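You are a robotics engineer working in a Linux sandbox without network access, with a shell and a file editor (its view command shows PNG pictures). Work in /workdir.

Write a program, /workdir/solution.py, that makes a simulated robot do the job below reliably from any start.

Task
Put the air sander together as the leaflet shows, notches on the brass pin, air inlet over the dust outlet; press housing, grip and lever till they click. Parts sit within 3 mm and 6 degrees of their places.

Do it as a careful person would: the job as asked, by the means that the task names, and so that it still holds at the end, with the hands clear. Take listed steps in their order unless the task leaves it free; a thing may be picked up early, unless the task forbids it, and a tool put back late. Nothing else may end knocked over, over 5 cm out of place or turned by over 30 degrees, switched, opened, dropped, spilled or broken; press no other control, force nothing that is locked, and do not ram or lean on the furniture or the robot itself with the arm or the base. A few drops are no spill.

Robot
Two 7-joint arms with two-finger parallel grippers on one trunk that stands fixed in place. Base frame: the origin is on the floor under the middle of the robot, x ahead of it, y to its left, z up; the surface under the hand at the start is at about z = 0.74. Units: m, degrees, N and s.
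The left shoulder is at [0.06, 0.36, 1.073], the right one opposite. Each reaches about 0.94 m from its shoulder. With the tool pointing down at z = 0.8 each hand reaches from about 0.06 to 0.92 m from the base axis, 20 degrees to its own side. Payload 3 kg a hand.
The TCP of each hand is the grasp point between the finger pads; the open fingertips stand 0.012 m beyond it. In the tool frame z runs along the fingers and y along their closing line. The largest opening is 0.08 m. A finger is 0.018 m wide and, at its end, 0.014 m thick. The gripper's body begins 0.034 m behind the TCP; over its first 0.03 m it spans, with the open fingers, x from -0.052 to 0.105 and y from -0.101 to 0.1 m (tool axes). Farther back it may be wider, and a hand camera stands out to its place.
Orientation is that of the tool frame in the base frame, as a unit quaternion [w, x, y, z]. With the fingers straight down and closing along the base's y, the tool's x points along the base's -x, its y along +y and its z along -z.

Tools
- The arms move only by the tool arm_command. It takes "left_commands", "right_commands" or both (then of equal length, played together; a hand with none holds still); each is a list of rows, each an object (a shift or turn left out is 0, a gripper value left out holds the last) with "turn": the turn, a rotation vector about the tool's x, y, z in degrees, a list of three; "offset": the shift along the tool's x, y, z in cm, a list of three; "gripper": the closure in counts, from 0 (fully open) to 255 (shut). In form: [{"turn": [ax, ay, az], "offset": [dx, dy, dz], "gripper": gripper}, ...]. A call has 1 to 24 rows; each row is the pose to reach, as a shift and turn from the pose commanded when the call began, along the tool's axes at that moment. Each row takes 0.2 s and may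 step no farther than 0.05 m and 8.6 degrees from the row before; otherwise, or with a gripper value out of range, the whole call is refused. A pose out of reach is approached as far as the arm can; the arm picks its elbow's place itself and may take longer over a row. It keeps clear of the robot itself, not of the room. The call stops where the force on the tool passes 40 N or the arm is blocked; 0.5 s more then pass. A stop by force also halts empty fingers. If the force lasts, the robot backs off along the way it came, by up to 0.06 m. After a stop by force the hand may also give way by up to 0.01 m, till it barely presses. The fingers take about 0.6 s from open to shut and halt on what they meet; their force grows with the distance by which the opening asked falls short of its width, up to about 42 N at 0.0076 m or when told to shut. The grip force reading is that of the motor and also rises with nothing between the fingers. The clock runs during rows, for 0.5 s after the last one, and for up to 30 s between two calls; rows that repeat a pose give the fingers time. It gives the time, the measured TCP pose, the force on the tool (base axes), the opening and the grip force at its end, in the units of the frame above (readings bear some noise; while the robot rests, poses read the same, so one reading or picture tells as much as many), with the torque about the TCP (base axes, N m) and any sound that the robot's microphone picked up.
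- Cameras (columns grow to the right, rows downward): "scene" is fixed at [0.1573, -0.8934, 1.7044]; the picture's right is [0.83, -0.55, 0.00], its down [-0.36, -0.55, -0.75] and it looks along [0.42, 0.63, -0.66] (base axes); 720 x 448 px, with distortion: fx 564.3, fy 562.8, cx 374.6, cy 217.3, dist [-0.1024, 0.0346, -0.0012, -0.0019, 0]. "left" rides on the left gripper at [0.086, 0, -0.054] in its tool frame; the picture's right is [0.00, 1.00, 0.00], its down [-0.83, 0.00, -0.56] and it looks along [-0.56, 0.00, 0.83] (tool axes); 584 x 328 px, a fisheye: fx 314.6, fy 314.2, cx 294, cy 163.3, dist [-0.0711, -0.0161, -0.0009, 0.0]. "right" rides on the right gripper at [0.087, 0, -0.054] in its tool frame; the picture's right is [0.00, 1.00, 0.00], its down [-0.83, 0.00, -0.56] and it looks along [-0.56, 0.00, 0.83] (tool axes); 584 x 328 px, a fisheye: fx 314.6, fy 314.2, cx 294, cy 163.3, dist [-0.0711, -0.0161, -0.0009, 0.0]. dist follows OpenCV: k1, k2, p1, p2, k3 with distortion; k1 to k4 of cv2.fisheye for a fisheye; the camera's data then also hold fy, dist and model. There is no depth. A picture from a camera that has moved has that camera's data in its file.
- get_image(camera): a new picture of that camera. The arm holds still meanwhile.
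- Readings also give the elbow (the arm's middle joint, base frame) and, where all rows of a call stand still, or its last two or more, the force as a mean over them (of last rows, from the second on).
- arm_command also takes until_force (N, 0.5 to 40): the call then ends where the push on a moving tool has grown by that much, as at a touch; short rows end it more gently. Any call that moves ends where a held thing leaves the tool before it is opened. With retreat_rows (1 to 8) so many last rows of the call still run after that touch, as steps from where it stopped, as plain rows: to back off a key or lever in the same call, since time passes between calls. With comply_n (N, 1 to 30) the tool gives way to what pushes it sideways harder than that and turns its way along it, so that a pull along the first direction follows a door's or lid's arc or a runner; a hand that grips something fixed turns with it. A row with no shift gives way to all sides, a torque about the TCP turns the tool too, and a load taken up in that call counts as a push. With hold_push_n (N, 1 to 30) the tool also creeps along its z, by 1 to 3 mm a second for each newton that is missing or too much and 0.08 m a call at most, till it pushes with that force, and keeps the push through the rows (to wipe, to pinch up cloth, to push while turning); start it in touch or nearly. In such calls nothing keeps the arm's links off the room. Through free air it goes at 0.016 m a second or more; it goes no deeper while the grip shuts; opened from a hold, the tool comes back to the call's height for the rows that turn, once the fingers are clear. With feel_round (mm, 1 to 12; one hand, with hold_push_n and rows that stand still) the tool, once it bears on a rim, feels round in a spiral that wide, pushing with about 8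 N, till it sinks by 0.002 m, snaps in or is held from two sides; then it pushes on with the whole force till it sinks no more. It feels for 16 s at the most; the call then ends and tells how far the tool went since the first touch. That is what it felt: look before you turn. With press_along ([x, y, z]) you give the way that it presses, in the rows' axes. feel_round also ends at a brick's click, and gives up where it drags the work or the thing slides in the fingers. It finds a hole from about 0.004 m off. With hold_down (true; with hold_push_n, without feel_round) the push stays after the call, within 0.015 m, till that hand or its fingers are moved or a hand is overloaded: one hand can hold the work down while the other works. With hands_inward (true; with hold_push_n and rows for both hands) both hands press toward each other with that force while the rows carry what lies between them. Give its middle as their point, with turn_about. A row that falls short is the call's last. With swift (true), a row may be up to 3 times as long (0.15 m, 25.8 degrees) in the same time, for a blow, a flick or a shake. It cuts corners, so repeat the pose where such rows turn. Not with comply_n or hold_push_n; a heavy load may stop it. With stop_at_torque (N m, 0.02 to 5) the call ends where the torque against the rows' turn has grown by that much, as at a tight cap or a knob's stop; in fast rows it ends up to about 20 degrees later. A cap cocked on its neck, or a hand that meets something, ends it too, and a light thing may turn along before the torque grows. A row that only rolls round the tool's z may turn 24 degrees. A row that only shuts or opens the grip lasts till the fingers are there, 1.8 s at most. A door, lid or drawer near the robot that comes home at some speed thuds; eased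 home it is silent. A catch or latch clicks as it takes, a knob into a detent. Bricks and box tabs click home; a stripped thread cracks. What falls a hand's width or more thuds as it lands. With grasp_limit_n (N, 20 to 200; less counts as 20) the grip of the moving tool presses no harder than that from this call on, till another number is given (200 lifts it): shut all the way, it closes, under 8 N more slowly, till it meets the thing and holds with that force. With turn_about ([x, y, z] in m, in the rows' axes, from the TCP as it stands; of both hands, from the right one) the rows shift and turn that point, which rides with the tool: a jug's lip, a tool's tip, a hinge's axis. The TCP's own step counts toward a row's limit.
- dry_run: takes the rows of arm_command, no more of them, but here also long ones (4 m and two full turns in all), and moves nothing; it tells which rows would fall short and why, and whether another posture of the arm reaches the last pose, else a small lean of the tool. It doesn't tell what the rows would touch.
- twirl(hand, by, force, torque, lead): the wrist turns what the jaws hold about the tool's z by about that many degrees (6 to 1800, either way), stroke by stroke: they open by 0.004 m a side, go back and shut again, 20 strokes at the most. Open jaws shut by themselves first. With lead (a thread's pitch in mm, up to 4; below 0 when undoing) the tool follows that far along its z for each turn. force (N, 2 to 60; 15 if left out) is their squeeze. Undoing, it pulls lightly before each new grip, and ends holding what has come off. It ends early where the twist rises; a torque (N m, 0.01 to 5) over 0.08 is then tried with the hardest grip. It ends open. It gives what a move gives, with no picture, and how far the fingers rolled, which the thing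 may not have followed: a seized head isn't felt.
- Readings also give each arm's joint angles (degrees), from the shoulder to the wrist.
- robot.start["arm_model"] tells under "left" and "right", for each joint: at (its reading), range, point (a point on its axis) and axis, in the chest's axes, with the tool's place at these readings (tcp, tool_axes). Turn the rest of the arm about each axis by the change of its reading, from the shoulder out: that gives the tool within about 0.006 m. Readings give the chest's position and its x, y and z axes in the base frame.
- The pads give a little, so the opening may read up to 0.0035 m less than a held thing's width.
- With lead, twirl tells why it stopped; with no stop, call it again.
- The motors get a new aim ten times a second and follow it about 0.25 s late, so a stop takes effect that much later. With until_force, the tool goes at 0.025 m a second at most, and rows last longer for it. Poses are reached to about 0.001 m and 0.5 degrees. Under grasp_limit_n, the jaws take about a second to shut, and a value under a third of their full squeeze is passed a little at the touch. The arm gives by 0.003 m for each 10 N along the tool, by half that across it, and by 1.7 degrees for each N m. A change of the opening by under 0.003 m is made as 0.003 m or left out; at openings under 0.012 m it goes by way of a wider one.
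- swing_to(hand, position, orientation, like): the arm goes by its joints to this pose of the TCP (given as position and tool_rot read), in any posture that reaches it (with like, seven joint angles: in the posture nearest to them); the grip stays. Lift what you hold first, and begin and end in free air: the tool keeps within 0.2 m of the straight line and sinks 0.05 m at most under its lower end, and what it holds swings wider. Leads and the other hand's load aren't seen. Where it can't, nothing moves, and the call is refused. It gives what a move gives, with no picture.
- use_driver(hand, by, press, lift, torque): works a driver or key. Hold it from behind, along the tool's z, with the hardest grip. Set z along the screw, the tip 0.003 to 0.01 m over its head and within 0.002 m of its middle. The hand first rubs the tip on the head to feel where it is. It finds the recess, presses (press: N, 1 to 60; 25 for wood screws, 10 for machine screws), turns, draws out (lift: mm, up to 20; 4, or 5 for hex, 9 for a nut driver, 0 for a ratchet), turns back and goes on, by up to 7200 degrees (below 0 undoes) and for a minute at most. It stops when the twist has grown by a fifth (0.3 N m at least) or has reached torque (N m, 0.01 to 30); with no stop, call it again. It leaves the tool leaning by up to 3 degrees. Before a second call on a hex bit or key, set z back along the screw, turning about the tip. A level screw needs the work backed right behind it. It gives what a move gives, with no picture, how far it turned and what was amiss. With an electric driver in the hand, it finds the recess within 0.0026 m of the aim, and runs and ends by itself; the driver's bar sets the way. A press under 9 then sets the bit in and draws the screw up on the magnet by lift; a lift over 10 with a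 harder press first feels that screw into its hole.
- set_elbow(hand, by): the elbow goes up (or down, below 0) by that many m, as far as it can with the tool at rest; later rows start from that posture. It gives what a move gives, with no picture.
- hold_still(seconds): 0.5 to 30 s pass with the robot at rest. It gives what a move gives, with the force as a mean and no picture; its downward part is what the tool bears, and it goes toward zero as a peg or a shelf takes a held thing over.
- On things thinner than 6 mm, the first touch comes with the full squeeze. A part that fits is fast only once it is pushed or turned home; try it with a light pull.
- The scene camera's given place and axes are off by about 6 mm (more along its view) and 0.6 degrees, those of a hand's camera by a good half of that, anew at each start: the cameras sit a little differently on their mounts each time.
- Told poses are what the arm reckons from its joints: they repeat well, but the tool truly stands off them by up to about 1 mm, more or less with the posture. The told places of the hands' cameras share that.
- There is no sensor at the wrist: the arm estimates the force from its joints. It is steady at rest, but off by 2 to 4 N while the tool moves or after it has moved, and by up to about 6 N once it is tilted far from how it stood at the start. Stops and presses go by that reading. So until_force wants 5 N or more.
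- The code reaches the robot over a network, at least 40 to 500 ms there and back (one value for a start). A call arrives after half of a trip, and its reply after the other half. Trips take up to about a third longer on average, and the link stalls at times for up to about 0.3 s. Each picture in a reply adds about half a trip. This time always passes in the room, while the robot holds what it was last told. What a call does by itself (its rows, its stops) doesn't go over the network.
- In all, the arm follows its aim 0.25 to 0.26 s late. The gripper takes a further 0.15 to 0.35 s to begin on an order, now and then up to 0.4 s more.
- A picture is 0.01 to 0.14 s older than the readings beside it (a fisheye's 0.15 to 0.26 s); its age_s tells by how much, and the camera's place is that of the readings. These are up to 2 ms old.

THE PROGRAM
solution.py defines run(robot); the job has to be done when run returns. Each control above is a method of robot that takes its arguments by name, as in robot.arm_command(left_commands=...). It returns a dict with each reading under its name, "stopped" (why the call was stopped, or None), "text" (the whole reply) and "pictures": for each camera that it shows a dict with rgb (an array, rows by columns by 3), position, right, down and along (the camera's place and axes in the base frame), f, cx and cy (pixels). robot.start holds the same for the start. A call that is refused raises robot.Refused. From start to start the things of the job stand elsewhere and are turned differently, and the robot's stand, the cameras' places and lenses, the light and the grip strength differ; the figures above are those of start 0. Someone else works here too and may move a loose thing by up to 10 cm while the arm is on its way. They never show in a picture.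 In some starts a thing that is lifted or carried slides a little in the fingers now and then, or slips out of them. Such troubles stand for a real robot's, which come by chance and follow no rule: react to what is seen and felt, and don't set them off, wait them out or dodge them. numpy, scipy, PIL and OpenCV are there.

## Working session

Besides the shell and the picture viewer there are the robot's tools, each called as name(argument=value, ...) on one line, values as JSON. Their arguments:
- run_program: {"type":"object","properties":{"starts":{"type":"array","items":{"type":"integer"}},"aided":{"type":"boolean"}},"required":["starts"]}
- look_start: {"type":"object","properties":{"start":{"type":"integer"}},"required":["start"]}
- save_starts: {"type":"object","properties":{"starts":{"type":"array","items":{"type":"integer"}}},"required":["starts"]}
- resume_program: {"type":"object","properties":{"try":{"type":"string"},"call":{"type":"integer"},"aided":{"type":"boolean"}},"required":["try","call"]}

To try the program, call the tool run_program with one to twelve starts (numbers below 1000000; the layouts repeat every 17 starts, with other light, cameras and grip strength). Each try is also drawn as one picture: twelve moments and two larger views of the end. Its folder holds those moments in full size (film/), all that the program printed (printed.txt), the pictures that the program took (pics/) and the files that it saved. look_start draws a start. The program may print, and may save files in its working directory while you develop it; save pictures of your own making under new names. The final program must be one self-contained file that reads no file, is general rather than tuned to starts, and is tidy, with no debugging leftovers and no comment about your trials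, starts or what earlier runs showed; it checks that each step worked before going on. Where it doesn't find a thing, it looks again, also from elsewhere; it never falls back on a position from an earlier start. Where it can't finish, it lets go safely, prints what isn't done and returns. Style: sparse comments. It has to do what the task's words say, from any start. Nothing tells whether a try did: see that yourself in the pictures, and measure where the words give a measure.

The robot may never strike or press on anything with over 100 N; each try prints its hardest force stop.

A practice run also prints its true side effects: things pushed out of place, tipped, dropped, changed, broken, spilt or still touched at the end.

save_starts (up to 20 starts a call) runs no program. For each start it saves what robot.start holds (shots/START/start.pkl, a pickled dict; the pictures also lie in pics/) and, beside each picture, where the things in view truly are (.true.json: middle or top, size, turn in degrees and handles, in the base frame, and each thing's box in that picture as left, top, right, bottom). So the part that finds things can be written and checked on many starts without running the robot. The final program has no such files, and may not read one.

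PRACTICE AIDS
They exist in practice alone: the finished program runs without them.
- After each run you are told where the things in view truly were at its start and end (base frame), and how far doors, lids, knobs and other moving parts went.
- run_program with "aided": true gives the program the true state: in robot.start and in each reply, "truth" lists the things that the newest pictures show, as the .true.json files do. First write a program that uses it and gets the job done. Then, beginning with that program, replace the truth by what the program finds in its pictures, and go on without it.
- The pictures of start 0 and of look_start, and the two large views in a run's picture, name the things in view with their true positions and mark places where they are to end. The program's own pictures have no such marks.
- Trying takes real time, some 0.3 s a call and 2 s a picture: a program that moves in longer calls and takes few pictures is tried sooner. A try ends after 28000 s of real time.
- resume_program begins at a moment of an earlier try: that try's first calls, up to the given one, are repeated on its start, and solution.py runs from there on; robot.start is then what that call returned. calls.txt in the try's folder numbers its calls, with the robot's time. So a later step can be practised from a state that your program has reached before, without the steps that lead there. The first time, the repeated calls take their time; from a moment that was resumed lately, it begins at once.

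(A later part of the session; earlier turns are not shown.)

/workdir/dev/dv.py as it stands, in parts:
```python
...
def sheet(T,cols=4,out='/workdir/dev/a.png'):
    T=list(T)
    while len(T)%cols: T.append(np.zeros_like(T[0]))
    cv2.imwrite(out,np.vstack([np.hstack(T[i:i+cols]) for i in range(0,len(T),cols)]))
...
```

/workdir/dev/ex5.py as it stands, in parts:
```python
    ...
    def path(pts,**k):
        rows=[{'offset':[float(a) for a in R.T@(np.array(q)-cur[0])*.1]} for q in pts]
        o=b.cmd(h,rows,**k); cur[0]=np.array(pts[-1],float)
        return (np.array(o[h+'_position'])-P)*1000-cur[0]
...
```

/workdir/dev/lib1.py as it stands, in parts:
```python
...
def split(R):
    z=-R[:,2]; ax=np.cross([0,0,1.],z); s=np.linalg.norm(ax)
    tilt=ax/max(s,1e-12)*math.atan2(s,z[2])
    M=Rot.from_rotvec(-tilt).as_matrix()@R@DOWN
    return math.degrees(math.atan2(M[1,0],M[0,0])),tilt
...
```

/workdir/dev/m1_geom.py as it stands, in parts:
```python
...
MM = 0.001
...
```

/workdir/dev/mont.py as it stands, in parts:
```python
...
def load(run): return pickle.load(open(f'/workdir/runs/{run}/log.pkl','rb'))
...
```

run_program(starts=[87,88,89,90,91,92,93,94,95,96,97,98], aided=false)

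```text
start 87: the program ran to its end; ended at 906 s after 536 calls; force stops 0; side effects: none; picture: runs/028_start87/film.png
truly, at the start (base frame, m): sander base middle [0.495, -0.155, 0.788], turned -135.0 degrees; end plate middle [0.376, 0.228, 0.745], turned -152.0 degrees; end plate middle [0.626, 0.077, 0.745], turned -8.0 degrees; motor cylinder middle [0.392, 0.05, 0.753], turned -110.0 degrees; slotted rotor middle [0.592, -0.014, 0.753], turned 92.0 degrees; rotor vane middle [0.701, -0.225, 0.759], turned -92.0 degrees; rotor vane middle [0.699, -0.265, 0.759], turned -92.0 degrees; rotor vane middle [0.698, -0.305, 0.759], turned -92.0 degrees; rotor vane middle [0.697, -0.345, 0.759], turned -92.0 degrees; rotor vane middle [0.695, -0.385, 0.759], turned -92.0 degrees; ball bearing middle [0.519, 0.029, 0.744], turned 36.0 degrees; sander housing middle [0.426, -0.353, 0.774], turned 62.0 degrees; palm grip middle [0.731, 0.105, 0.749], turned 139.0 degrees; throttle lever middle [0.673, -0.125, 0.746], turned -157.0 degrees; lever rest middle [0.6, -0.385, 0.747], turned -90.0 degrees; vane stand middle [0.698, -0.305, 0.747], turned -92.0 degrees
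truly, at the end (base frame, m): sander base middle [0.495, -0.155, 0.788], turned -135.0 degrees; sander housing middle [0.484, -0.167, 0.814], turned -135.0 degrees; palm grip middle [0.504, -0.147, 0.842], turned 95.0 degrees; throttle lever middle [0.488, -0.163, 0.852], turned -135.0 degrees; lever rest middle [0.6, -0.385, 0.747], turned -90.0 degrees
the sander is assembled

start 88: the program ran to its end; ended at 1095 s after 670 calls; force stops 0; side effects: none; picture: runs/028_start88/film.png
truly, at the start (base frame, m): sander base middle [0.507, 0.096, 0.788], turned -49.0 degrees; end plate middle [0.799, 0.306, 0.745], turned -41.0 degrees; end plate middle [0.565, 0.25, 0.745], turned -25.0 degrees; motor cylinder middle [0.646, 0.044, 0.753], turned 97.0 degrees; slotted rotor middle [0.485, 0.319, 0.753], turned 104.0 degrees; rotor vane middle [0.751, -0.129, 0.759], turned -89.0 degrees; rotor vane middle [0.751, -0.169, 0.759], turned -89.0 degrees; rotor vane middle [0.751, -0.209, 0.759], turned -89.0 degrees; rotor vane middle [0.752, -0.249, 0.759], turned -89.0 degrees; rotor vane middle [0.752, -0.289, 0.759], turned -89.0 degrees; ball bearing middle [0.639, 0.131, 0.744], turned 48.0 degrees; sander housing middle [0.7, -0.04, 0.774], turned -4.0 degrees; palm grip middle [0.741, 0.212, 0.749], turned -156.0 degrees; throttle lever middle [0.614, -0.204, 0.746], turned 101.0 degrees; lever rest middle [0.65, -0.285, 0.747], turned -90.0 degrees; vane stand middle [0.751, -0.209, 0.747], turned -89.0 degrees
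truly, at the end (base frame, m): sander base middle [0.533, 0.023, 0.788], turned -48.0 degrees; sander housing middle [0.544, 0.01, 0.814], turned -47.0 degrees; palm grip middle [0.525, 0.031, 0.842], turned -158.0 degrees; throttle lever middle [0.54, 0.015, 0.852], turned -47.0 degrees
the base is not where it was
the rotor has slipped out of the fingers
the vane has slipped out of the fingers
the plate has slipped out of the fingers
the sander is assembled

start 89: the program ran to its end; ended at 872 s after 515 calls; force stops 0; side effects: none; picture: runs/028_start89/film.png
truly, at the start (base frame, m): sander base middle [0.422, 0.062, 0.788], turned 167.0 degrees; end plate middle [0.794, 0.375, 0.745], turned -135.0 degrees; end plate middle [0.484, 0.426, 0.745], turned -61.0 degrees; motor cylinder middle [0.555, 0.32, 0.753], turned -99.0 degrees; slotted rotor middle [0.69, 0.153, 0.753], turned -17.0 degrees; rotor vane middle [0.661, 0.003, 0.759], turned -120.0 degrees; rotor vane middle [0.641, -0.031, 0.759], turned -120.0 degrees; rotor vane middle [0.621, -0.066, 0.759], turned -120.0 degrees; rotor vane middle [0.601, -0.101, 0.759], turned -120.0 degrees; rotor vane middle [0.582, -0.135, 0.759], turned -120.0 degrees; ball bearing middle [0.631, 0.21, 0.744], turned 143.0 degrees; sander housing middle [0.376, -0.119, 0.774], turned -162.0 degrees; palm grip middle [0.689, 0.313, 0.749], turned 5.0 degrees; throttle lever middle [0.683, -0.244, 0.746], turned -11.0 degrees; lever rest middle [0.6, -0.235, 0.747], turned -90.0 degrees; vane stand middle [0.621, -0.066, 0.747], turned -120.0 degrees
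truly, at the end (base frame, m): sander base middle [0.423, 0.062, 0.788], turned 167.0 degrees; sander housing middle [0.406, 0.066, 0.814], turned 166.0 degrees; palm grip middle [0.434, 0.059, 0.842], turned -9.0 degrees; throttle lever middle [0.413, 0.064, 0.852], turned 165.0 degrees
the sander is assembled

start 90: the program ran to its end; ended at 906 s after 558 calls; force stops 0; side effects: none; picture: runs/028_start90/film.png
truly, at the start (base frame, m): sander base middle [0.511, 0.048, 0.788], turned -85.0 degrees; end plate middle [0.712, 0.266, 0.745], turned -48.0 degrees; end plate middle [0.696, 0.444, 0.745], turned -6.0 degrees; motor cylinder middle [0.778, 0.178, 0.753], turned 28.0 degrees; slotted rotor middle [0.643, 0.176, 0.753], turned 172.0 degrees; rotor vane middle [0.802, -0.061, 0.759], turned -92.0 degrees; rotor vane middle [0.801, -0.101, 0.759], turned -92.0 degrees; rotor vane middle [0.799, -0.141, 0.759], turned -92.0 degrees; rotor vane middle [0.798, -0.181, 0.759], turned -92.0 degrees; rotor vane middle [0.796, -0.221, 0.759], turned -92.0 degrees; ball bearing middle [0.633, 0.262, 0.744], turned -158.0 degrees; sander housing middle [0.725, 0.068, 0.774], turned 88.0 degrees; palm grip middle [0.543, 0.2, 0.749], turned 13.0 degrees; throttle lever middle [0.64, 0.043, 0.746], turned -105.0 degrees; lever rest middle [0.7, -0.235, 0.747], turned -90.0 degrees; vane stand middle [0.799, -0.141, 0.747], turned -92.0 degrees
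truly, at the end (base frame, m): sander base middle [0.511, 0.048, 0.788], turned -85.0 degrees; sander housing middle [0.513, 0.031, 0.814], turned -84.0 degrees; palm grip middle [0.51, 0.06, 0.842], turned 16.0 degrees; throttle lever middle [0.513, 0.038, 0.852], turned -85.0 degrees
the sander is assembled

start 91: the program ran to its end; ended at 2602 s after 1270 calls; force stops 0; side effects: none; picture: runs/028_start91/film.png
truly, at the start (base frame, m): sander base middle [0.653, 0.038, 0.788], turned -84.0 degrees; end plate middle [0.768, 0.02, 0.745], turned -166.0 degrees; end plate middle [0.492, 0.168, 0.745], turned 178.0 degrees; motor cylinder middle [0.734, 0.19, 0.753], turned 32.0 degrees; slotted rotor middle [0.588, 0.179, 0.753], turned -70.0 degrees; rotor vane middle [0.83, -0.054, 0.759], turned -88.0 degrees; rotor vane middle [0.831, -0.094, 0.759], turned -88.0 degrees; rotor vane middle [0.832, -0.134, 0.759], turned -88.0 degrees; rotor vane middle [0.833, -0.174, 0.759], turned -88.0 degrees; rotor vane middle [0.834, -0.213, 0.759], turned -88.0 degrees; ball bearing middle [0.713, 0.377, 0.744], turned -119.0 degrees; sander housing middle [0.705, -0.126, 0.774], turned -108.0 degrees; palm grip middle [0.832, 0.316, 0.749], turned -171.0 degrees; throttle lever middle [0.575, -0.202, 0.746], turned -104.0 degrees; lever rest middle [0.75, -0.235, 0.747], turned -90.0 degrees; vane stand middle [0.832, -0.134, 0.747], turned -88.0 degrees
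truly, at the end (base frame, m): sander base middle [0.653, 0.038, 0.788], turned -84.0 degrees; end plate middle [0.768, 0.02, 0.745], turned -166.0 degrees; end plate middle [0.652, 0.05, 0.785], turned -85.0 degrees; motor cylinder middle [0.652, 0.049, 0.803], turned -85.0 degrees; slotted rotor middle [0.652, 0.05, 0.803], turned -85.0 degrees; rotor vane middle [0.786, -0.059, 0.746], turned -84.0 degrees; rotor vane middle [0.839, -0.181, 0.747], turned -25.0 degrees; ball bearing middle [0.713, 0.377, 0.744], turned -119.0 degrees; sander housing middle [0.705, -0.126, 0.774], turned -108.0 degrees; palm grip middle [0.832, 0.316, 0.749], turned -171.0 degrees; throttle lever middle [0.575, -0.202, 0.746], turned -104.0 degrees
the vane has slipped out of the fingers
the vane cannot be reached
the vane has slipped out of the fingers
the vane has slipped out of the fingers
the vane cannot be reached
the vane cannot be reached
the vane cannot be reached
the vane cannot be reached
the vane cannot be reached
the vane cannot be reached
the vane cannot be reached
the vane cannot be reached
the vane cannot be reached
the vane cannot be reached
the vane cannot be reached
the vane cannot be reached
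the vane cannot be reached
the vane cannot be reached
the vane cannot be reached
the vane cannot be reached
the vane cannot be reached
the vane cannot be reached
the vane cannot be reached
the vane cannot be reached
the vane cannot be reached
it has not worked after many tries
not fitted: vane 4, vane 5, upper end plate, bearing, housing, palm grip, lever

start 92: the program ran to its end; ended at 1105 s after 593 calls; force stops 0; side effects: none; picture: runs/028_start92/film.png
truly, at the start (base frame, m): sander base middle [0.529, -0.007, 0.788], turned 4.0 degrees; end plate middle [0.542, 0.243, 0.745], turned 11.0 degrees; end plate middle [0.522, 0.114, 0.745], turned 76.0 degrees; motor cylinder middle [0.677, 0.107, 0.753], turned 123.0 degrees; slotted rotor middle [0.675, 0.266, 0.753], turned -123.0 degrees; rotor vane middle [0.793, -0.157, 0.759], turned -82.0 degrees; rotor vane middle [0.798, -0.197, 0.759], turned -82.0 degrees; rotor vane middle [0.804, -0.237, 0.759], turned -82.0 degrees; rotor vane middle [0.81, -0.276, 0.759], turned -82.0 degrees; rotor vane middle [0.816, -0.316, 0.759], turned -82.0 degrees; ball bearing middle [0.753, 0.138, 0.744], turned 29.0 degrees; sander housing middle [0.549, -0.181, 0.774], turned 152.0 degrees; palm grip middle [0.587, 0.392, 0.749], turned 93.0 degrees; throttle lever middle [0.673, 0.02, 0.746], turned -114.0 degrees; lever rest middle [0.7, -0.285, 0.747], turned -90.0 degrees; vane stand middle [0.804, -0.237, 0.747], turned -82.0 degrees
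truly, at the end (base frame, m): sander base middle [0.53, -0.008, 0.788], turned 4.0 degrees; sander housing middle [0.546, -0.007, 0.814], turned 4.0 degrees; palm grip middle [0.518, -0.009, 0.842], turned 99.0 degrees; throttle lever middle [0.54, -0.007, 0.852], turned 3.0 degrees
the cylinder has slipped out of the fingers
the cylinder has slipped out of the fingers
the sander is assembled

start 93: the program ran to its end; ended at 1040 s after 633 calls; force stops 0; side effects: none; picture: runs/028_start93/film.png
truly, at the start (base frame, m): sander base middle [0.63, 0.027, 0.788], turned -73.0 degrees; end plate middle [0.37, 0.348, 0.745], turned 38.0 degrees; end plate middle [0.441, 0.155, 0.745], turned -171.0 degrees; motor cylinder middle [0.496, 0.071, 0.753], turned 149.0 degrees; slotted rotor middle [0.581, -0.178, 0.753], turned -72.0 degrees; rotor vane middle [0.682, -0.108, 0.759], turned -90.0 degrees; rotor vane middle [0.682, -0.148, 0.759], turned -90.0 degrees; rotor vane middle [0.682, -0.188, 0.759], turned -90.0 degrees; rotor vane middle [0.683, -0.228, 0.759], turned -90.0 degrees; rotor vane middle [0.683, -0.268, 0.759], turned -90.0 degrees; ball bearing middle [0.584, 0.423, 0.744], turned 67.0 degrees; sander housing middle [0.412, 0.022, 0.774], turned 88.0 degrees; palm grip middle [0.571, 0.303, 0.749], turned -135.0 degrees; throttle lever middle [0.727, -0.386, 0.746], turned 20.0 degrees; lever rest middle [0.6, -0.285, 0.747], turned -90.0 degrees; vane stand middle [0.682, -0.188, 0.747], turned -90.0 degrees
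truly, at the end (base frame, m): sander base middle [0.631, 0.027, 0.788], turned -73.0 degrees; sander housing middle [0.636, 0.011, 0.814], turned -73.0 degrees; palm grip middle [0.628, 0.039, 0.842], turned -163.0 degrees; throttle lever middle [0.634, 0.018, 0.852], turned -73.0 degrees; lever rest middle [0.6, -0.285, 0.747], turned -90.0 degrees
the plate has slid in the fingers
the vane has slipped out of the fingers
the sander is assembled

start 94: the program ran to its end; ended at 1060 s after 558 calls; force stops 0; side effects: none; picture: runs/028_start94/film.png
truly, at the start (base frame, m): sander base middle [0.531, -0.077, 0.788], turned -85.0 degrees; end plate middle [0.503, 0.184, 0.745], turned 126.0 degrees; end plate middle [0.411, 0.241, 0.745], turned 82.0 degrees; motor cylinder middle [0.691, -0.043, 0.753], turned -9.0 degrees; slotted rotor middle [0.669, 0.117, 0.753], turned 26.0 degrees; rotor vane middle [0.689, -0.188, 0.759], turned -88.0 degrees; rotor vane middle [0.69, -0.228, 0.759], turned -88.0 degrees; rotor vane middle [0.692, -0.268, 0.759], turned -88.0 degrees; rotor vane middle [0.693, -0.308, 0.759], turned -88.0 degrees; rotor vane middle [0.695, -0.348, 0.759], turned -88.0 degrees; ball bearing middle [0.576, 0.246, 0.744], turned -126.0 degrees; sander housing middle [0.572, -0.234, 0.774], turned 130.0 degrees; palm grip middle [0.583, 0.08, 0.749], turned 148.0 degrees; throttle lever middle [0.777, -0.31, 0.746], turned -13.0 degrees; lever rest middle [0.6, -0.335, 0.747], turned -90.0 degrees; vane stand middle [0.692, -0.268, 0.747], turned -88.0 degrees
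truly, at the end (base frame, m): sander base middle [0.532, -0.076, 0.788], turned -85.0 degrees; end plate middle [0.531, -0.065, 0.821], turned -85.0 degrees; end plate middle [0.531, -0.064, 0.785], turned -84.0 degrees; motor cylinder middle [0.531, -0.064, 0.803], turned -85.0 degrees; ball bearing middle [0.531, -0.065, 0.831], turned -165.0 degrees; sander housing middle [0.533, -0.093, 0.814], turned -85.0 degrees; palm grip middle [0.53, -0.065, 0.842], turned 153.0 degrees; throttle lever middle [0.532, -0.087, 0.852], turned -84.0 degrees; lever rest middle [0.6, -0.335, 0.747], turned -90.0 degrees
the housing has slipped out of the fingers
the sander is assembled

start 95: the program ran to its end; ended at 936 s after 562 calls; force stops 0; side effects: none; picture: runs/028_start95/film.png
truly, at the start (base frame, m): sander base middle [0.474, 0.074, 0.788], turned -162.0 degrees; end plate middle [0.522, 0.234, 0.745], turned 128.0 degrees; end plate middle [0.634, 0.303, 0.745], turned 8.0 degrees; motor cylinder middle [0.72, 0.318, 0.753], turned -93.0 degrees; slotted rotor middle [0.395, 0.372, 0.753], turned 9.0 degrees; rotor vane middle [0.679, -0.029, 0.759], turned -85.0 degrees; rotor vane middle [0.683, -0.068, 0.759], turned -85.0 degrees; rotor vane middle [0.687, -0.108, 0.759], turned -85.0 degrees; rotor vane middle [0.69, -0.148, 0.759], turned -85.0 degrees; rotor vane middle [0.694, -0.188, 0.759], turned -85.0 degrees; ball bearing middle [0.675, 0.401, 0.744], turned -149.0 degrees; sander housing middle [0.682, 0.099, 0.774], turned -100.0 degrees; palm grip middle [0.55, 0.425, 0.749], turned 107.0 degrees; throttle lever middle [0.669, -0.279, 0.746], turned 80.0 degrees; lever rest middle [0.6, -0.235, 0.747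], turned -90.0 degrees; vane stand middle [0.687, -0.108, 0.747], turned -85.0 degrees
truly, at the end (base frame, m): sander base middle [0.475, 0.074, 0.788], turned -162.0 degrees; sander housing middle [0.459, 0.069, 0.814], turned -162.0 degrees; palm grip middle [0.486, 0.078, 0.842], turned 34.0 degrees; throttle lever middle [0.465, 0.071, 0.852], turned -162.0 degrees
the bearing is not where it was
the sander is assembled

start 96: the program ran to its end; ended at 948 s after 564 calls; force stops 0; side effects: none; picture: runs/028_start96/film.png
truly, at the start (base frame, m): sander base middle [0.552, 0.018, 0.788], turned 27.0 degrees; end plate middle [0.818, 0.286, 0.745], turned 91.0 degrees; end plate middle [0.46, 0.153, 0.745], turned 172.0 degrees; motor cylinder middle [0.688, 0.259, 0.753], turned 97.0 degrees; slotted rotor middle [0.642, 0.155, 0.753], turned 120.0 degrees; rotor vane middle [0.774, -0.01, 0.759], turned -73.0 degrees; rotor vane middle [0.786, -0.049, 0.759], turned -73.0 degrees; rotor vane middle [0.797, -0.087, 0.759], turned -73.0 degrees; rotor vane middle [0.809, -0.125, 0.759], turned -73.0 degrees; rotor vane middle [0.821, -0.163, 0.759], turned -73.0 degrees; ball bearing middle [0.704, 0.166, 0.744], turned 154.0 degrees; sander housing middle [0.478, -0.123, 0.774], turned -172.0 degrees; palm grip middle [0.587, 0.407, 0.749], turned 143.0 degrees; throttle lever middle [0.871, -0.332, 0.746], turned 38.0 degrees; lever rest middle [0.7, -0.285, 0.747], turned -90.0 degrees; vane stand middle [0.797, -0.087, 0.747], turned -73.0 degrees
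truly, at the end (base frame, m): sander base middle [0.552, 0.018, 0.788], turned 27.0 degrees; sander housing middle [0.568, 0.025, 0.814], turned 26.0 degrees; palm grip middle [0.542, 0.012, 0.842], turned 78.0 degrees; throttle lever middle [0.562, 0.023, 0.852], turned 26.0 degrees
the lever has slipped out of the fingers
the sander is assembled

start 97: the program ran to its end; ended at 948 s after 563 calls; force stops 0; side effects: none; picture: runs/028_start97/film.png
truly, at the start (base frame, m): sander base middle [0.607, -0.075, 0.788], turned 178.0 degrees; end plate middle [0.496, 0.106, 0.745], turned -156.0 degrees; end plate middle [0.744, 0.016, 0.745], turned 126.0 degrees; motor cylinder middle [0.71, 0.144, 0.753], turned 126.0 degrees; slotted rotor middle [0.789, 0.25, 0.753], turned -115.0 degrees; rotor vane middle [0.762, -0.063, 0.759], turned -92.0 degrees; rotor vane middle [0.761, -0.103, 0.759], turned -92.0 degrees; rotor vane middle [0.759, -0.143, 0.759], turned -92.0 degrees; rotor vane middle [0.758, -0.183, 0.759], turned -92.0 degrees; rotor vane middle [0.756, -0.223, 0.759], turned -92.0 degrees; ball bearing middle [0.58, 0.056, 0.744], turned 143.0 degrees; sander housing middle [0.658, -0.222, 0.774], turned -1.0 degrees; palm grip middle [0.479, 0.279, 0.749], turned 131.0 degrees; throttle lever middle [0.442, -0.257, 0.746], turned 8.0 degrees; lever rest middle [0.7, -0.335, 0.747], turned -90.0 degrees; vane stand middle [0.759, -0.143, 0.747], turned -92.0 degrees
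truly, at the end (base frame, m): sander base middle [0.608, -0.075, 0.788], turned 178.0 degrees; sander housing middle [0.591, -0.074, 0.814], turned 178.0 degrees; palm grip middle [0.62, -0.075, 0.842], turned 119.0 degrees; throttle lever middle [0.598, -0.074, 0.852], turned 178.0 degrees
the palm grip does not go on
the sander is assembled

start 98: the program ran to its end; ended at 903 s after 520 calls; force stops 0; side effects: none; picture: runs/028_start98/film.png
truly, at the start (base frame, m): sander base middle [0.581, -0.029, 0.788], turned -176.0 degrees; end plate middle [0.429, 0.094, 0.745], turned -142.0 degrees; end plate middle [0.411, -0.002, 0.745], turned 150.0 degrees; motor cylinder middle [0.628, 0.264, 0.753], turned -72.0 degrees; slotted rotor middle [0.595, -0.225, 0.753], turned 45.0 degrees; rotor vane middle [0.706, -0.143, 0.759], turned -99.0 degrees; rotor vane middle [0.699, -0.182, 0.759], turned -99.0 degrees; rotor vane middle [0.693, -0.222, 0.759], turned -99.0 degrees; rotor vane middle [0.687, -0.261, 0.759], turned -99.0 degrees; rotor vane middle [0.68, -0.301, 0.759], turned -99.0 degrees; ball bearing middle [0.416, 0.16, 0.744], turned -133.0 degrees; sander housing middle [0.419, -0.294, 0.774], turned 114.0 degrees; palm grip middle [0.468, 0.287, 0.749], turned 103.0 degrees; throttle lever middle [0.38, -0.161, 0.746], turned 97.0 degrees; vane stand middle [0.693, -0.222, 0.747], turned -99.0 degrees; lever rest middle [0.6, -0.335, 0.747], turned -90.0 degrees
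truly, at the end (base frame, m): sander base middle [0.582, -0.029, 0.788], turned -176.0 degrees; sander housing middle [0.565, -0.031, 0.814], turned -175.0 degrees; palm grip middle [0.593, -0.028, 0.842], turned 107.0 degrees; throttle lever middle [0.571, -0.03, 0.852], turned -175.0 degrees; lever rest middle [0.6, -0.335, 0.747], turned -90.0 degrees
the sander is assembled
```

```bash
cd /workdir; cmp solution.py dev/final_v1.py && echo same; ls runs/028_start91 runs/028_start91/film; ls runs/028_start91/pics | wc -l; cat dev/pics.py dev/at.py dev/n1.py; head -5 runs/028_start91/calls.txt
```

```text
same
runs/028_start91:
calls.txt
film
film.png
pics
printed.txt
solution.py

runs/028_start91/film:
00_0s.png
01_58s.png
02_131s.png
03_211s.png
04_414s.png
05_641s.png
06_880s.png
07_1084s.png
08_1483s.png
09_1826s.png
10_2379s.png
11_2602s.png
478
import sys
from dv import *
def logviews(run,cals=None):
    L=pickle.load(open(f'/workdir/runs/{run}/log.pkl','rb'));V={}
    for l in L:
        if l['kind']=='pic' and l['cam']!='scene':
            h=l['cam'];m=l.get('mounting',np.zeros(6)) if cals is None else cals[h]
            v=View(l['pic'],np.array(l['state'][h+'_position'])-l.get('dz',0)*UP,l['state'][h+'_opening'],m);v.tag=l['tag'];v.side=h;v.n=l['n'];v.truth=l.get('truth');v.run=run
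            for k in('base','stack','load','loose'): setattr(v,k,l.get(k))
            V[l['n']]=v
    return V
def crop(v,z=2,size=(320,300),centre=None,g=.75):
    c=np.array(centre if centre is not None else (294,185.));W,H=size
    M=np.array([[-z,0,W/2+z*c[0]],[0,-z,H/2+z*c[1]]])
    im=cv2.warpAffine((255*(v.image.clip(0,255)/255)**g)[...,::-1].astype(np.uint8),M,(W,H),flags=cv2.INTER_CUBIC)
    cv2.putText(im,f'{v.run[4:]} {v.n} {v.tag}',(3,13),0,.42,(255,255,0),1);return im
def pick_views(specs):
    out=[]
    for spec in specs:
        run,sel=spec.split(':');V=logviews(run);sel=sel.split(',')
        out+=[v for n,v in V.items() if any((s.isdigit() and int(s)==n) or (not s.isdigit() and s in v.tag) for s in sel)]
    return out
if __name__=='__main__':
    z=float(sys.argv[1]);cols=int(sys.argv[2]);vs=pick_views(sys.argv[3:])
    W=1600//cols
    sheet([crop(v,z,(W,min(int(W*.95),int(328*z))),(294,164 if W*.95>=328*z else 180)) for v in vs[:24]],cols)
# at.py RUN x,y,z ZOOM calls : crops centred on a place
from pics import *
run=sys.argv[1];c=np.array([float(x) for x in sys.argv[2].split(',')])*MM;z=float(sys.argv[3]);V=logviews(run)
vs=[V[min(V,key=lambda k:abs(k-int(n)))] for n in sys.argv[4].split(',')]
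sheet([crop(v,z,(380,300),v.project(c[None])[0]) for v in vs],min(4,len(vs)))
from p1 import *
from pics import logviews
import sys,re
NAME={'plate':'end plate','rotor':'rotor','cylinder':'cylinder','vane':'vane','bearing':'bearing','housing':'housing','grip':'palm grip','lever':'throttle'}
def jobat(V,v):
    J=Job(Fake());S=[x for x in V.values() if x.tag=='prepare/survey'];first=[x for x in V.values() if x.n>S[-1].n and x.loose][0]
    L={l['n']:l for l in pickle.load(open(f'/workdir/runs/{v.run}/log.pkl','rb')) if l['kind']=='pic'}
    J.base=v.base;J.loose=[Thing(k,p) for k,p in first.loose];J.map_bench(S)
    J.stack=v.stack;J.loose=[Thing(k,p) for k,p in v.loose];J.stand=L[v.n]['stand'];return J
def truths(v,kind): return [np.array(t['centre']) for t in v.truth or [] if NAME[kind] in t['name'] and 'stand' not in t['name'] and not(kind=='rotor' and 'vane' in t['name'])]
if __name__=='__main__':
  for run in sys.argv[1:]:
    V=logviews(run);T=open(f'../runs/{run}/trace.txt').read().split('\n');last=None
    for l in T:
        m=re.match(r'\s*(\d+)\s+> search (\w+) \[(.*)\]',l)
        if not m: continue
        n,kind=int(m[1]),m[2];near=np.array([float(x) for x in m[3].split()])
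        vs=[v for k,v in V.items() if k>n][:2]
        if len(vs)<2 or not all('search' in v.tag for v in vs): continue
        J=jobat(V,vs[0])
        if J.missing(kind)<=0: continue
        known=[t.middle[:3,3] for t in J.loose if t.kind==kind]+[(J.base@s@middle_of(k))[:3,3] for k,s in J.stack if k==kind]
        tr=[c for v in vs for c in truths(v,kind) if all(np.linalg.norm(c-k)>.012 for k in known)]
        key=(kind,tuple(np.round(tr[0],2)) if tr else None)
        if key==last: continue
        last=key;t0=time.time()
        tall=J.furniture[J.furniture[:,2]>TABLE+20*MM]
        H=[s for s in hunches(kind,vs,J.lookalikes(kind),near,J.base) if not np.any((np.abs(tall[:,1]-s[1])<8*MM)&(tall[:,0]<s[0]+5*MM))]
        print(run,n,kind,'true',np.round(tr[0],3) if tr else None,'hunch dist',[round(np.linalg.norm(h-tr[0])*1e3) if tr else np.round(h,2) for h in H[:6]],len(H),f'{time.time()-t0:.1f}s',flush=True)
1 1.5 s swing_to
2 3.2 s swing_to
3 5.6 s swing_to
4 7.7 s arm_command
5 8.3 s get_image
```

View /workdir/runs/028_start91/film.png

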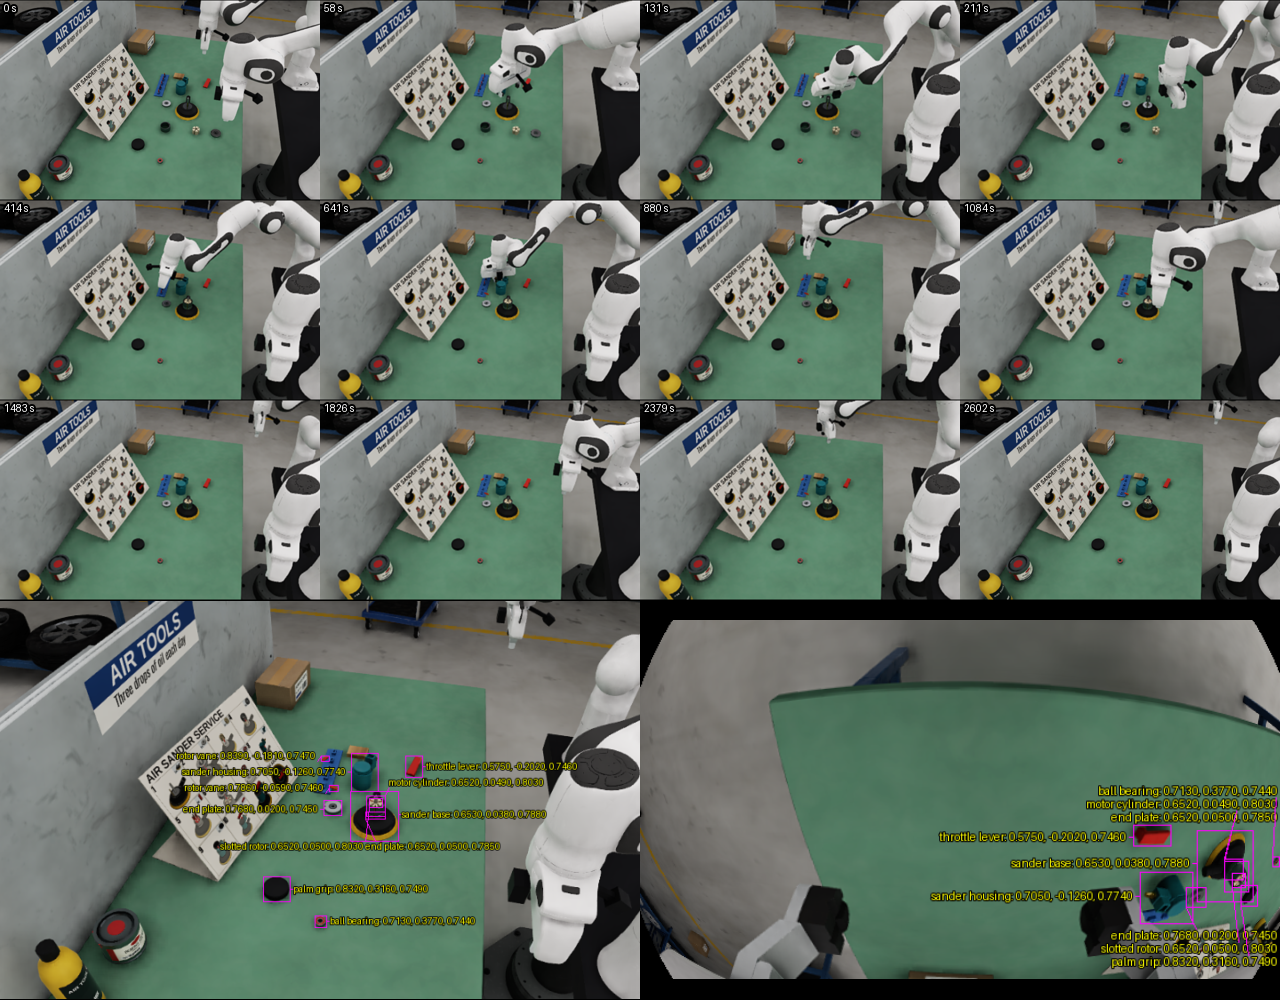

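View /workdir/runs/028_start94/film.png

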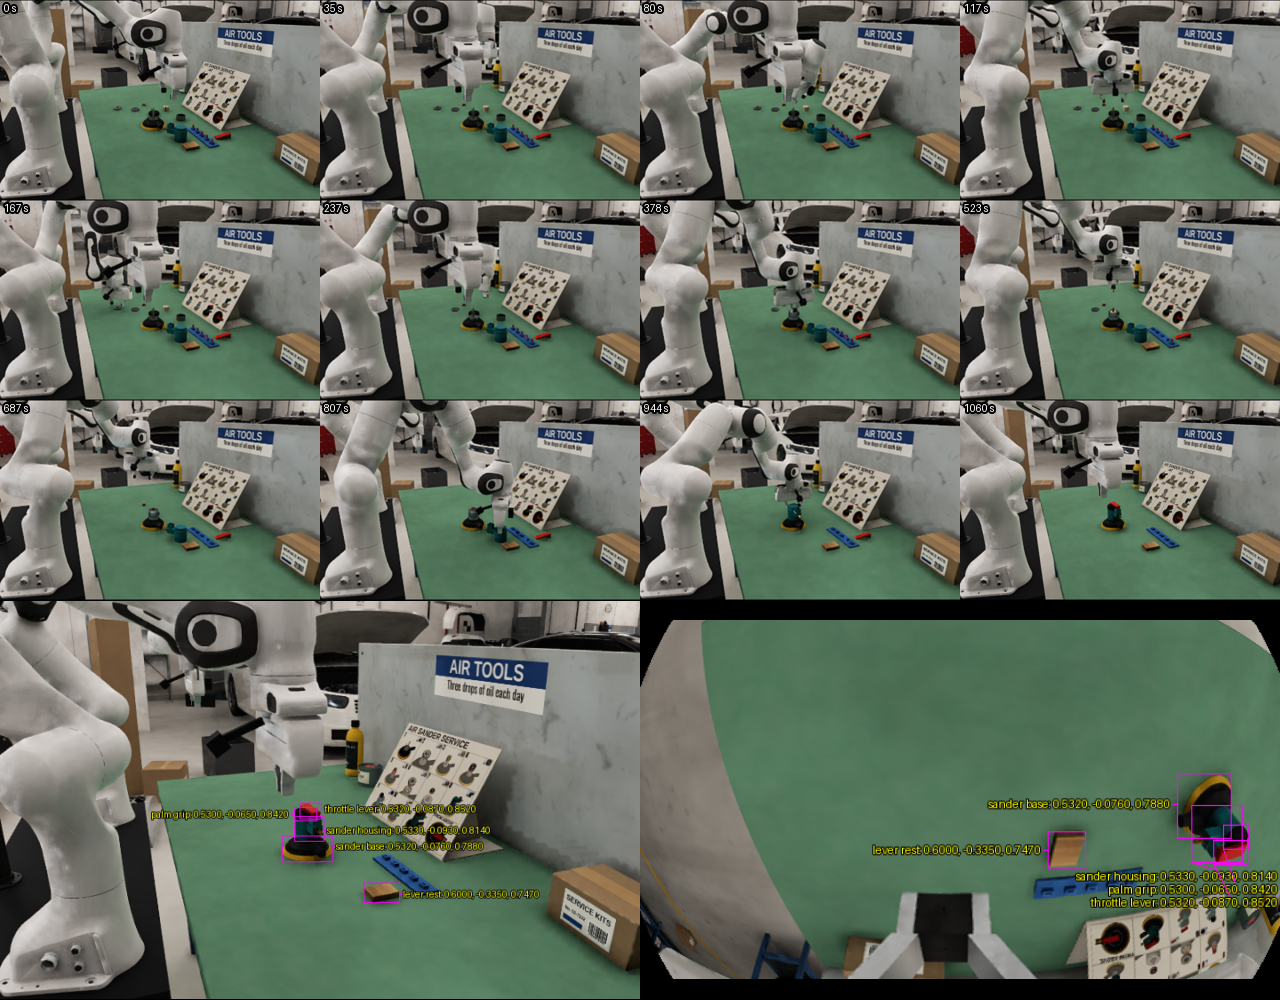

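```bash
cd /workdir; ls runs/028_start91/pics | head -8; cat runs/028_start91/pics/$(ls runs/028_start91/pics | grep json | sed -n 20p); echo; cat dev/dv.py; cat dev/p1.py | head -40; cat dev/tail_dev.py; cat dev/res.sh
```

```text
000_left.json
000_left.png
000_right.json
000_right.png
000_scene.json
000_scene.png
006_right.json
006_right.png
{"position": [0.6352, -0.0369, 0.9274], "right": [-0.9837, 0.1796, 0.0029], "down": [0.15, 0.8123, 0.5635], "along": [0.099, 0.5549, -0.826], "f": 314.6, "cx": 294.0, "cy": 163.3, "fy": 314.2, "dist": [-0.0711, -0.0161, -0.0009, 0.0], "model": "fisheye", "age_s": 0.186}
import pickle,sys,os,json
sys.path.insert(0,'/workdir/dev')
for m in ('m1_geom','m2_view','m3_parts','m4_find','m5_arm','m6_plan','m7_job'):
    if os.path.exists(f'/workdir/dev/{m}.py'): exec(compile(open(f'/workdir/dev/{m}.py').read(),m+'.py','exec'))
from scipy.optimize import least_squares
np.set_printoptions(suppress=True,linewidth=200,precision=2)
def oldcal(x):
    return np.r_[(DOWN@MOUNT)[:3,:3].T@x[:3],x[3:6]]
def loadv(run,start):
    L=pickle.load(open(f'/workdir/runs/{run}/log.pkl','rb'));V=[]
    cal={h:oldcal(np.load(f'/workdir/dev/cal_005_start{start}_{h}.npy')) for h in HANDS}
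    for l in L:
        h=l['cam']
        v=View(l['pic'],l['state'][h+'_position'],l['state'][h+'_opening'],cal[h]);v.tag=l['tag'];v.side=h;v.state=l['state'];V.append(v)
    return V
def overlay(v,items,z=3,size=None,hidden=(),label=None,g=.75):
    pts=[];allp=[]
    mask=v.unhidden(hidden,v.clear)
    for shape,pose in items:
        e,p,n=lay_over(v,shape,pose,mask)
        if len(e):
            f,w=trace(v,e,p,n,2);pts.append((p,f,w,n));allp.append(p)
    c=(np.vstack(allp).min(0)+np.vstack(allp).max(0))/2 if allp else np.array([292,164.])
    W,H=size or (480,400)
    if z is None: z=min(5,min(W/(np.ptp(np.vstack(allp)[:,0])+24),H/(np.ptp(np.vstack(allp)[:,1])+24))) if allp else 1
    M=np.array([[-z,0,W/2+z*c[0]],[0,-z,H/2+z*c[1]]])
    im=255*(v.image.clip(0,255)/255)**g;im=im*np.where(mask,1,.6)[...,None]
    im=cv2.warpAffine(im[...,::-1].astype(np.uint8),M,(W,H),flags=cv2.INTER_CUBIC)
    for p,f,w,n in pts:
        for a,b,ww,nn in zip(p,f,w,n):
            q=M@np.r_[a,1];ok=ww>.25 and abs((b-a)@nn)<1.2
            cv2.circle(im,(int(q[0]*16),int(q[1]*16)),18,(0,255,255) if ok else (255,0,255),-1,cv2.LINE_AA,4)
    if label: cv2.putText(im,label,(3,13),0,.45,(255,255,255),1)
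    return im
def sheet(T,cols=4,out='/workdir/dev/a.png'):
    T=list(T)
    while len(T)%cols: T.append(np.zeros_like(T[0]))
    cv2.imwrite(out,np.vstack([np.hstack(T[i:i+cols]) for i in range(0,len(T),cols)]))
def show(p): 
    e=Rotation.from_matrix(p[:3,:3]).as_euler('ZYX',degrees=True)
    return f'[{p[0,3]*1e3:.2f} {p[1,3]*1e3:.2f} {p[2,3]*1e3:.2f} | {e[0]:.1f} {e[1]:.1f} {e[2]:.1f}]'
def dimfit(make,dims,groups,sig=2.,reaches=(8,5,3,3,2,2,2),psig=(5,5,.3,0,0,5)):
    """make(dims)->shape ; groups: list of (pose, views[,hidden]); joint fit of dims and poses"""
    names=list(dims);d0=np.array([dims[n] for n in names],float);d=d0.copy()
    X=np.zeros((len(groups),6));ps=np.r_[np.array(psig[:3])*MM,np.radians(psig[3:])]
    for reach in reaches:
        sh=make(dict(zip(names,d)));J=[];R=[];Wt=[]
        shs=[make(dict(zip(names,d+.05*np.eye(len(d))[k]))) for k in range(len(d))]
        for gi,g in enumerate(groups):
            P=g[0]@nudge(X[gi])
            for v in g[1]:
                mask=v.unhidden(g[2],v.clear) if len(g)>2 else v.clear
                e,p,n=lay_over(v,sh,P,mask)
                if not len(e): continue
                f,w=trace(v,e,p,n,reach);r=((p-f)*n).sum(1);j=np.zeros((len(e),len(d)+X.size))
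                for k,s2 in enumerate(shs):
                    e2,p2,n2=lay_over(v,s2,P,mask)
                    i=np.linalg.norm(p[:,None]-p2,axis=2).argmin(1)
                    j[:,k]=np.clip(((p2[i]-p)*n2[i]).sum(1)/.05,-8,8)*(np.linalg.norm(p2[i]-p,axis=1)<4)*((n2[i]*n).sum(1)>.95)
                for k in range(6):
                    j[:,len(d)+6*gi+k]=((v.project(carry(g[0]@nudge(X[gi]+1e-5*np.eye(6)[k]),e[:,:3]))-p)*n).sum(1)/1e-5
                J.append(j);R.append(r);Wt.append(w)
        J=np.vstack(J);R=np.concatenate(R);Wt=np.concatenate(Wt)
        pull=np.r_[np.full(len(d),1/sig**2),np.tile(1/np.maximum(ps,1e-9)**2,len(groups))];x=np.r_[d-d0,X.ravel()];dx=np.zeros(len(x))
        for it in range(5):
            w=Wt/(1+((R+J@dx)/max(.5,reach/4))**2)
            dx=-np.linalg.solve(J.T@(J*w[:,None])+np.diag(pull),J.T@(w*R)+pull*x)
        d+=dx[:len(d)];X+=dx[len(d):].reshape(-1,6)
    print({n:round(float(a),2) for n,a in zip(names,d)},'med',np.median(abs(R)).round(2))
    P=[g[0]@nudge(x) for g,x in zip(groups,X)]
    for p in P: print('  ',show(p))
    return make(dict(zip(names,d))),P
from sv import *
import time
class Fake:
    start=pickle.load(open('/workdir/shots/0/start.pkl','rb'))
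def world(s):
    V,tr=survey_of(s);W=true_poses(tr);J=Job(Fake())
    for a in J.arms: a.aim=RESTS[a.side]
    t=[t for t in tr if t['name']=='vane stand'][0];J.stand=on_table('stand',t['centre'][:2],t['yaw'])
    J.base=W['base'][0];J.loose=[Thing(k,on_table(k,p[:2,3],heading(p))) for k,v in W.items() if k not in('base','vane') for p in v]+[Thing('vane',p) for p in J.pockets()];J.map_bench(V)
    return J
class Done(Exception): pass
if __name__=='__main__':
  for s in range(34,51):
    J=world(s);t=time.time()
    line=f'{s%17} spots {len(J.spots)}'
    def grasp(th,arm,g):
        global line
        line+=f' <{arm.side[0]} x{g.pick[0,3]*1e3:.0f} p{lean(g.pick):.0f} gap{clearance(th.pose@g.pick,26,J.obstacles(),18.3):.0f}'
        arm.aim=arm.pose=th.pose@g.pick
        def glide(t,*a,**k):
            global line
            line+=f' drag{apart(t,arm.aim)*1e3:.0f}>';arm.aim=arm.pose=t
        arm.glide=glide;arm.set_opening=lambda *a:0;arm.move=lambda *a:setattr(arm,'aim',RESTS[arm.side])
        return g.held
    J.grasp=grasp
    for st in STEPS:
        th=min([x for x in J.loose if x.kind==st.kind],key=lambda o:o.pose[0,3]-.2*o.pose[1,3])
        g=J.way_to_take(th,st)
        if st.kind=='vane' and (g is None or g[1].cost>15):
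            if not J.draw_stand(st): line+=' NODRAW'
        g=J.way_to_take(th,st)
        if g: line+=f' {st.kind[:2]}{g[0].side[0].upper()}'+(f'{lean(th.pose@g[1].pick):.0f}/{clearance(th.pose@g[1].pick,28,J.obstacles((th,)),2.1):.0f}/c{g[1].cost:.0f}' if st.kind=='vane' else f'{heading(g[1].pick):.0f}' if st.kind=='lever' else '')
        else:
            g=J.best_grip(th,pinches(st.kind,th.pose))
            if g: line+=f' *{st.kind}:shift{lean(th.pose@g[1].pick):.0f}w{g[1].width}*'
            else:
                b=[o.kind for o in J.loose if o is not th and o.kind!='vane' and J.way_to_take(th,st,(o,))];line+=f' *{st.kind}:blocked{b}*'
        J.loose.remove(th);J.stack.append((st.kind,st.seat))
    print(line,f'{time.time()-t:.0f}s')


# ================= development wrapper
import pickle, time, os, traceback, sys, functools
np.set_printoptions(suppress=True, linewidth=200, precision=2)
def show(p):
    import warnings;warnings.simplefilter('ignore')
    e=Rotation.from_matrix(p[:3,:3]).as_euler('ZYX',degrees=True)
    return f'[{p[0,3]*1e3:.2f} {p[1,3]*1e3:.2f} {p[2,3]*1e3:.2f} | {e[0]:.1f} {e[1]:.1f} {e[2]:.1f}]'
SPY=[None];JOB=[None];DEPTH=[];TRACE=[]
def note(*a):
    TRACE.append(f'{SPY[0].n:4d} '+' '*len(DEPTH)+' '.join(str(x) for x in a))
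def brief(x):
    if isinstance(x,np.ndarray): return show(x) if x.shape==(4,4) else str(np.round(x*1e3).astype(int)) if x.size<8 else 'arr'
    if isinstance(x,Arm): return x.side
    if isinstance(x,Step): return x.name
    if isinstance(x,Thing): return x.kind+show(x.pose)
    if isinstance(x,Grip): return f'Grip({show(x.pick)} w{x.width:.0f}/{x.opening:.0f} c{x.cost:.1f} {x.twirl})'
    if isinstance(x,Load): return 'Load'+show(x.held)
    if isinstance(x,View): return f'view{getattr(x,"n","")}'
    if isinstance(x,float): return f'{x:.2f}'
    if isinstance(x,(tuple,list)): return '('+' '.join(brief(y) for y in x[:4])+')' if len(x)<5 else f'<{len(x)}>'
    if callable(x): return getattr(getattr(x,'func',x),'__name__','f')
    return str(x)[:40]
class Spy:
    def __init__(s,robot):
        s.r=robot;s.start=robot.start;s.Refused=robot.Refused;s.log=[];s.n=0;s.last={k:v for k,v in robot.start.items() if k not in('pictures','truth','arm_model')}
    def __getattr__(s,name):
        f=getattr(s.r,name)
        def g(**k):
            try: o=f(**k)
            except s.Refused as e: note('  REFUSED',name,str(e)[:150]);raise
            s.n+=1;tag='/'.join(DEPTH[-2:])
            if name=='get_image':
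                arm=[a for a in JOB[0].arms if a.side==k['camera']] if JOB[0] else []
                s.log.append(dict(kind='pic',n=s.n,tag=tag,cam=k['camera'],pic=o['pictures'][k['camera']],truth=o.get('truth'),state=s.last,mounting=arm[0].mounting if arm else np.zeros(6),dz=arm[0].height_error if arm else 0,
                                  base=JOB[0].base,stack=list(JOB[0].stack),load=(arm[0].load.kind,arm[0].load.held) if arm and arm[0].load else None,stand=JOB[0].stand,loose=[(t.kind,t.pose) for t in JOB[0].loose]))
            else:
                s.last={a:b for a,b in o.items() if a not in('pictures','truth')}
                s.log.append(dict(kind=name,n=s.n,tag=tag,args=k,reply=s.last))
                heard=re.findall(r'heard:[^\n]*',o['text'])
                if o['stopped'] or heard: note('  !',o['stopped'] or '',*heard)
            return o
        return g
    def save(s):
        pickle.dump(s.log,open('log.pkl','wb'));open('trace.txt','w').write('\n'.join(TRACE)+'\n')
def traced(f,name,method,quiet=False):
    @functools.wraps(f)
    def g(*a,**k):
        args=' '.join(brief(x) for x in a[method:])
        if not quiet: note('>',name,args)
        DEPTH.append(name)
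        try: r=f(*a,**k)
        except Exception as e:
            DEPTH.pop();note('X',name,repr(e));raise
        DEPTH.pop()
        if r is not None or quiet: note('=',name,args if quiet else '','->',brief(r))
        return r
    return g
for _c in (Bench,Job):
  for _n,_f in list(vars(_c).items()):
    if callable(_f) and _n not in('__init__','hardship','stack_solids','sander_solids','loose_solids','posts','lookalikes','on_stand','pockets','pocket_of','screened','move_stand','update_stand','index_of','confirm','align_rotor','on_axis','grasp','obstacles','park','cross','travel','views_of','on_sander','best_grip','persist','vacated','missing','letdowns','seat_of','way_to_take','empty_hands','suspect','map_bench','update','close_on','is_on','refit','locate_base'): setattr(_c,_n,traced(_f,_n,1))
Arm.lower=traced(Arm.lower,'lower',2,True)
_fit=fit
def fit(shape,pose,views,*a,**k):
    p,s=_fit(shape,pose,views,*a,**k)
    if sys._getframe(1).f_code.co_name not in('settle','locate','find_stand','<listcomp>') : note('  fit',brief(shape),brief(views[0]),'d',show(inverse(pose)@p),f'{s:.2f}')
    return p,s
def _outer(f,name):
    def g(*a,**k):
        r=f(*a,**k)
        if sys._getframe(1).f_code.co_name not in('settle','detect','vacated','<genexpr>'): note('  ',name,brief(a[0]),'->',brief(r))
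        return r
    return g
_hunches=hunches
def hunches(*a):
    r=_hunches(*a);note('  hunches',a[0],[np.round(x*1e3).astype(int).tolist() for x in r[:6]]);return r
settle=_outer(settle,'settle');find_notch=_outer(find_notch,'notch');locate=_outer(locate,'locate');in_slot=_outer(in_slot,'in_slot');vane_foot=_outer(vane_foot,'foot')
_look=Arm.look
def look(self):
    v=_look(self);v.n=SPY[0].n;return v
Arm.look=look
_init=Job.__init__
def init(self,robot):
    _init(self,robot);JOB[0]=self
Job.__init__=init
_run=run
def run(robot):
    SPY[0]=spy=Spy(robot)
    try: _run(spy)
    except Exception: print('CRASH',traceback.format_exc()[-500:])
    print('calls',spy.n,'clock',spy.last['clock']);spy.save()
#!/bin/bash
# res.sh RUN CALL 'python body of act(job)'
cd /workdir/dev
{ cat m1_geom.py m2_view.py m3_parts.py m4_find.py m5_arm.py m6_plan.py m7_job.py exr.py; echo "RUN,CALL='$1',$2"; echo "def act(job):"; echo "$3" | sed 's/^/    /'; cat tail_dev.py; } > /workdir/solution.py
python3 -m py_compile /workdir/solution.py; rm -rf /workdir/__pycache__
```

```bash
cd /workdir/dev; cat > raw.py <<'EOF'
# raw.py RUN x,y,z ZOOM N [from to] : the nearest pictures of a place, from a run without a log
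from dv import *
import glob
run=sys.argv[1];c=np.array([float(x) for x in sys.argv[2].split(',')])*MM;z=float(sys.argv[3]);N=int(sys.argv[4])
lo,hi=(int(sys.argv[5]),int(sys.argv[6])) if len(sys.argv)>5 else (0,1e9)
T=[]
for f in glob.glob(f'/workdir/runs/{run}/pics/*.json'):
    n=int(os.path.basename(f).split('_')[0])
    if 'scene' in f or 'true' in f or not lo<=n<=hi: continue
    j=json.load(open(f));R=np.array([j['right'],j['down'],j['along']]);r=R@(c-j['position'])
    a=math.atan2(math.hypot(*r[:2]),r[2])
    if a>.55: continue
    b=a*np.polyval([*j['dist'][::-1],1],a*a)/math.hypot(*r[:2]);p=(j['f']*b*r[0]+j['cx'],j['fy']*b*r[1]+j['cy'])
    T.append((np.linalg.norm(r),n,f,p,R[2]))
keep=[]
for t in sorted(T,key=lambda t:t[0]):
    if all(t[4]@k[4]<.97 for k in keep): keep.append(t)
ims=[]
for d,n,f,p,_ in keep[:N]:
    im=cv2.imread(f[:-4]+'png');M=np.array([[-z,0,200+z*p[0]],[0,-z,150+z*p[1]]])
    im=cv2.warpAffine(im,M,(400,300),flags=cv2.INTER_CUBIC);cv2.putText(im,os.path.basename(f),(3,13),0,.45,(255,255,0),1);ims.append(im)
sheet(ims,4)
EOF
python3 raw.py 028_start91 839,-181,747 3 4 600 2000; cp a.png c.png; python3 raw.py 028_start91 786,-59,746 3 4 600 2000; python3 -c "
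import cv2,numpy as np
cv2.imwrite('a.png',np.vstack([cv2.imread('c.png'),cv2.imread('a.png')]))"; grep -n "left the\|stopp" ../runs/028_start91/calls.txt | head
```

```text
(no output)
```

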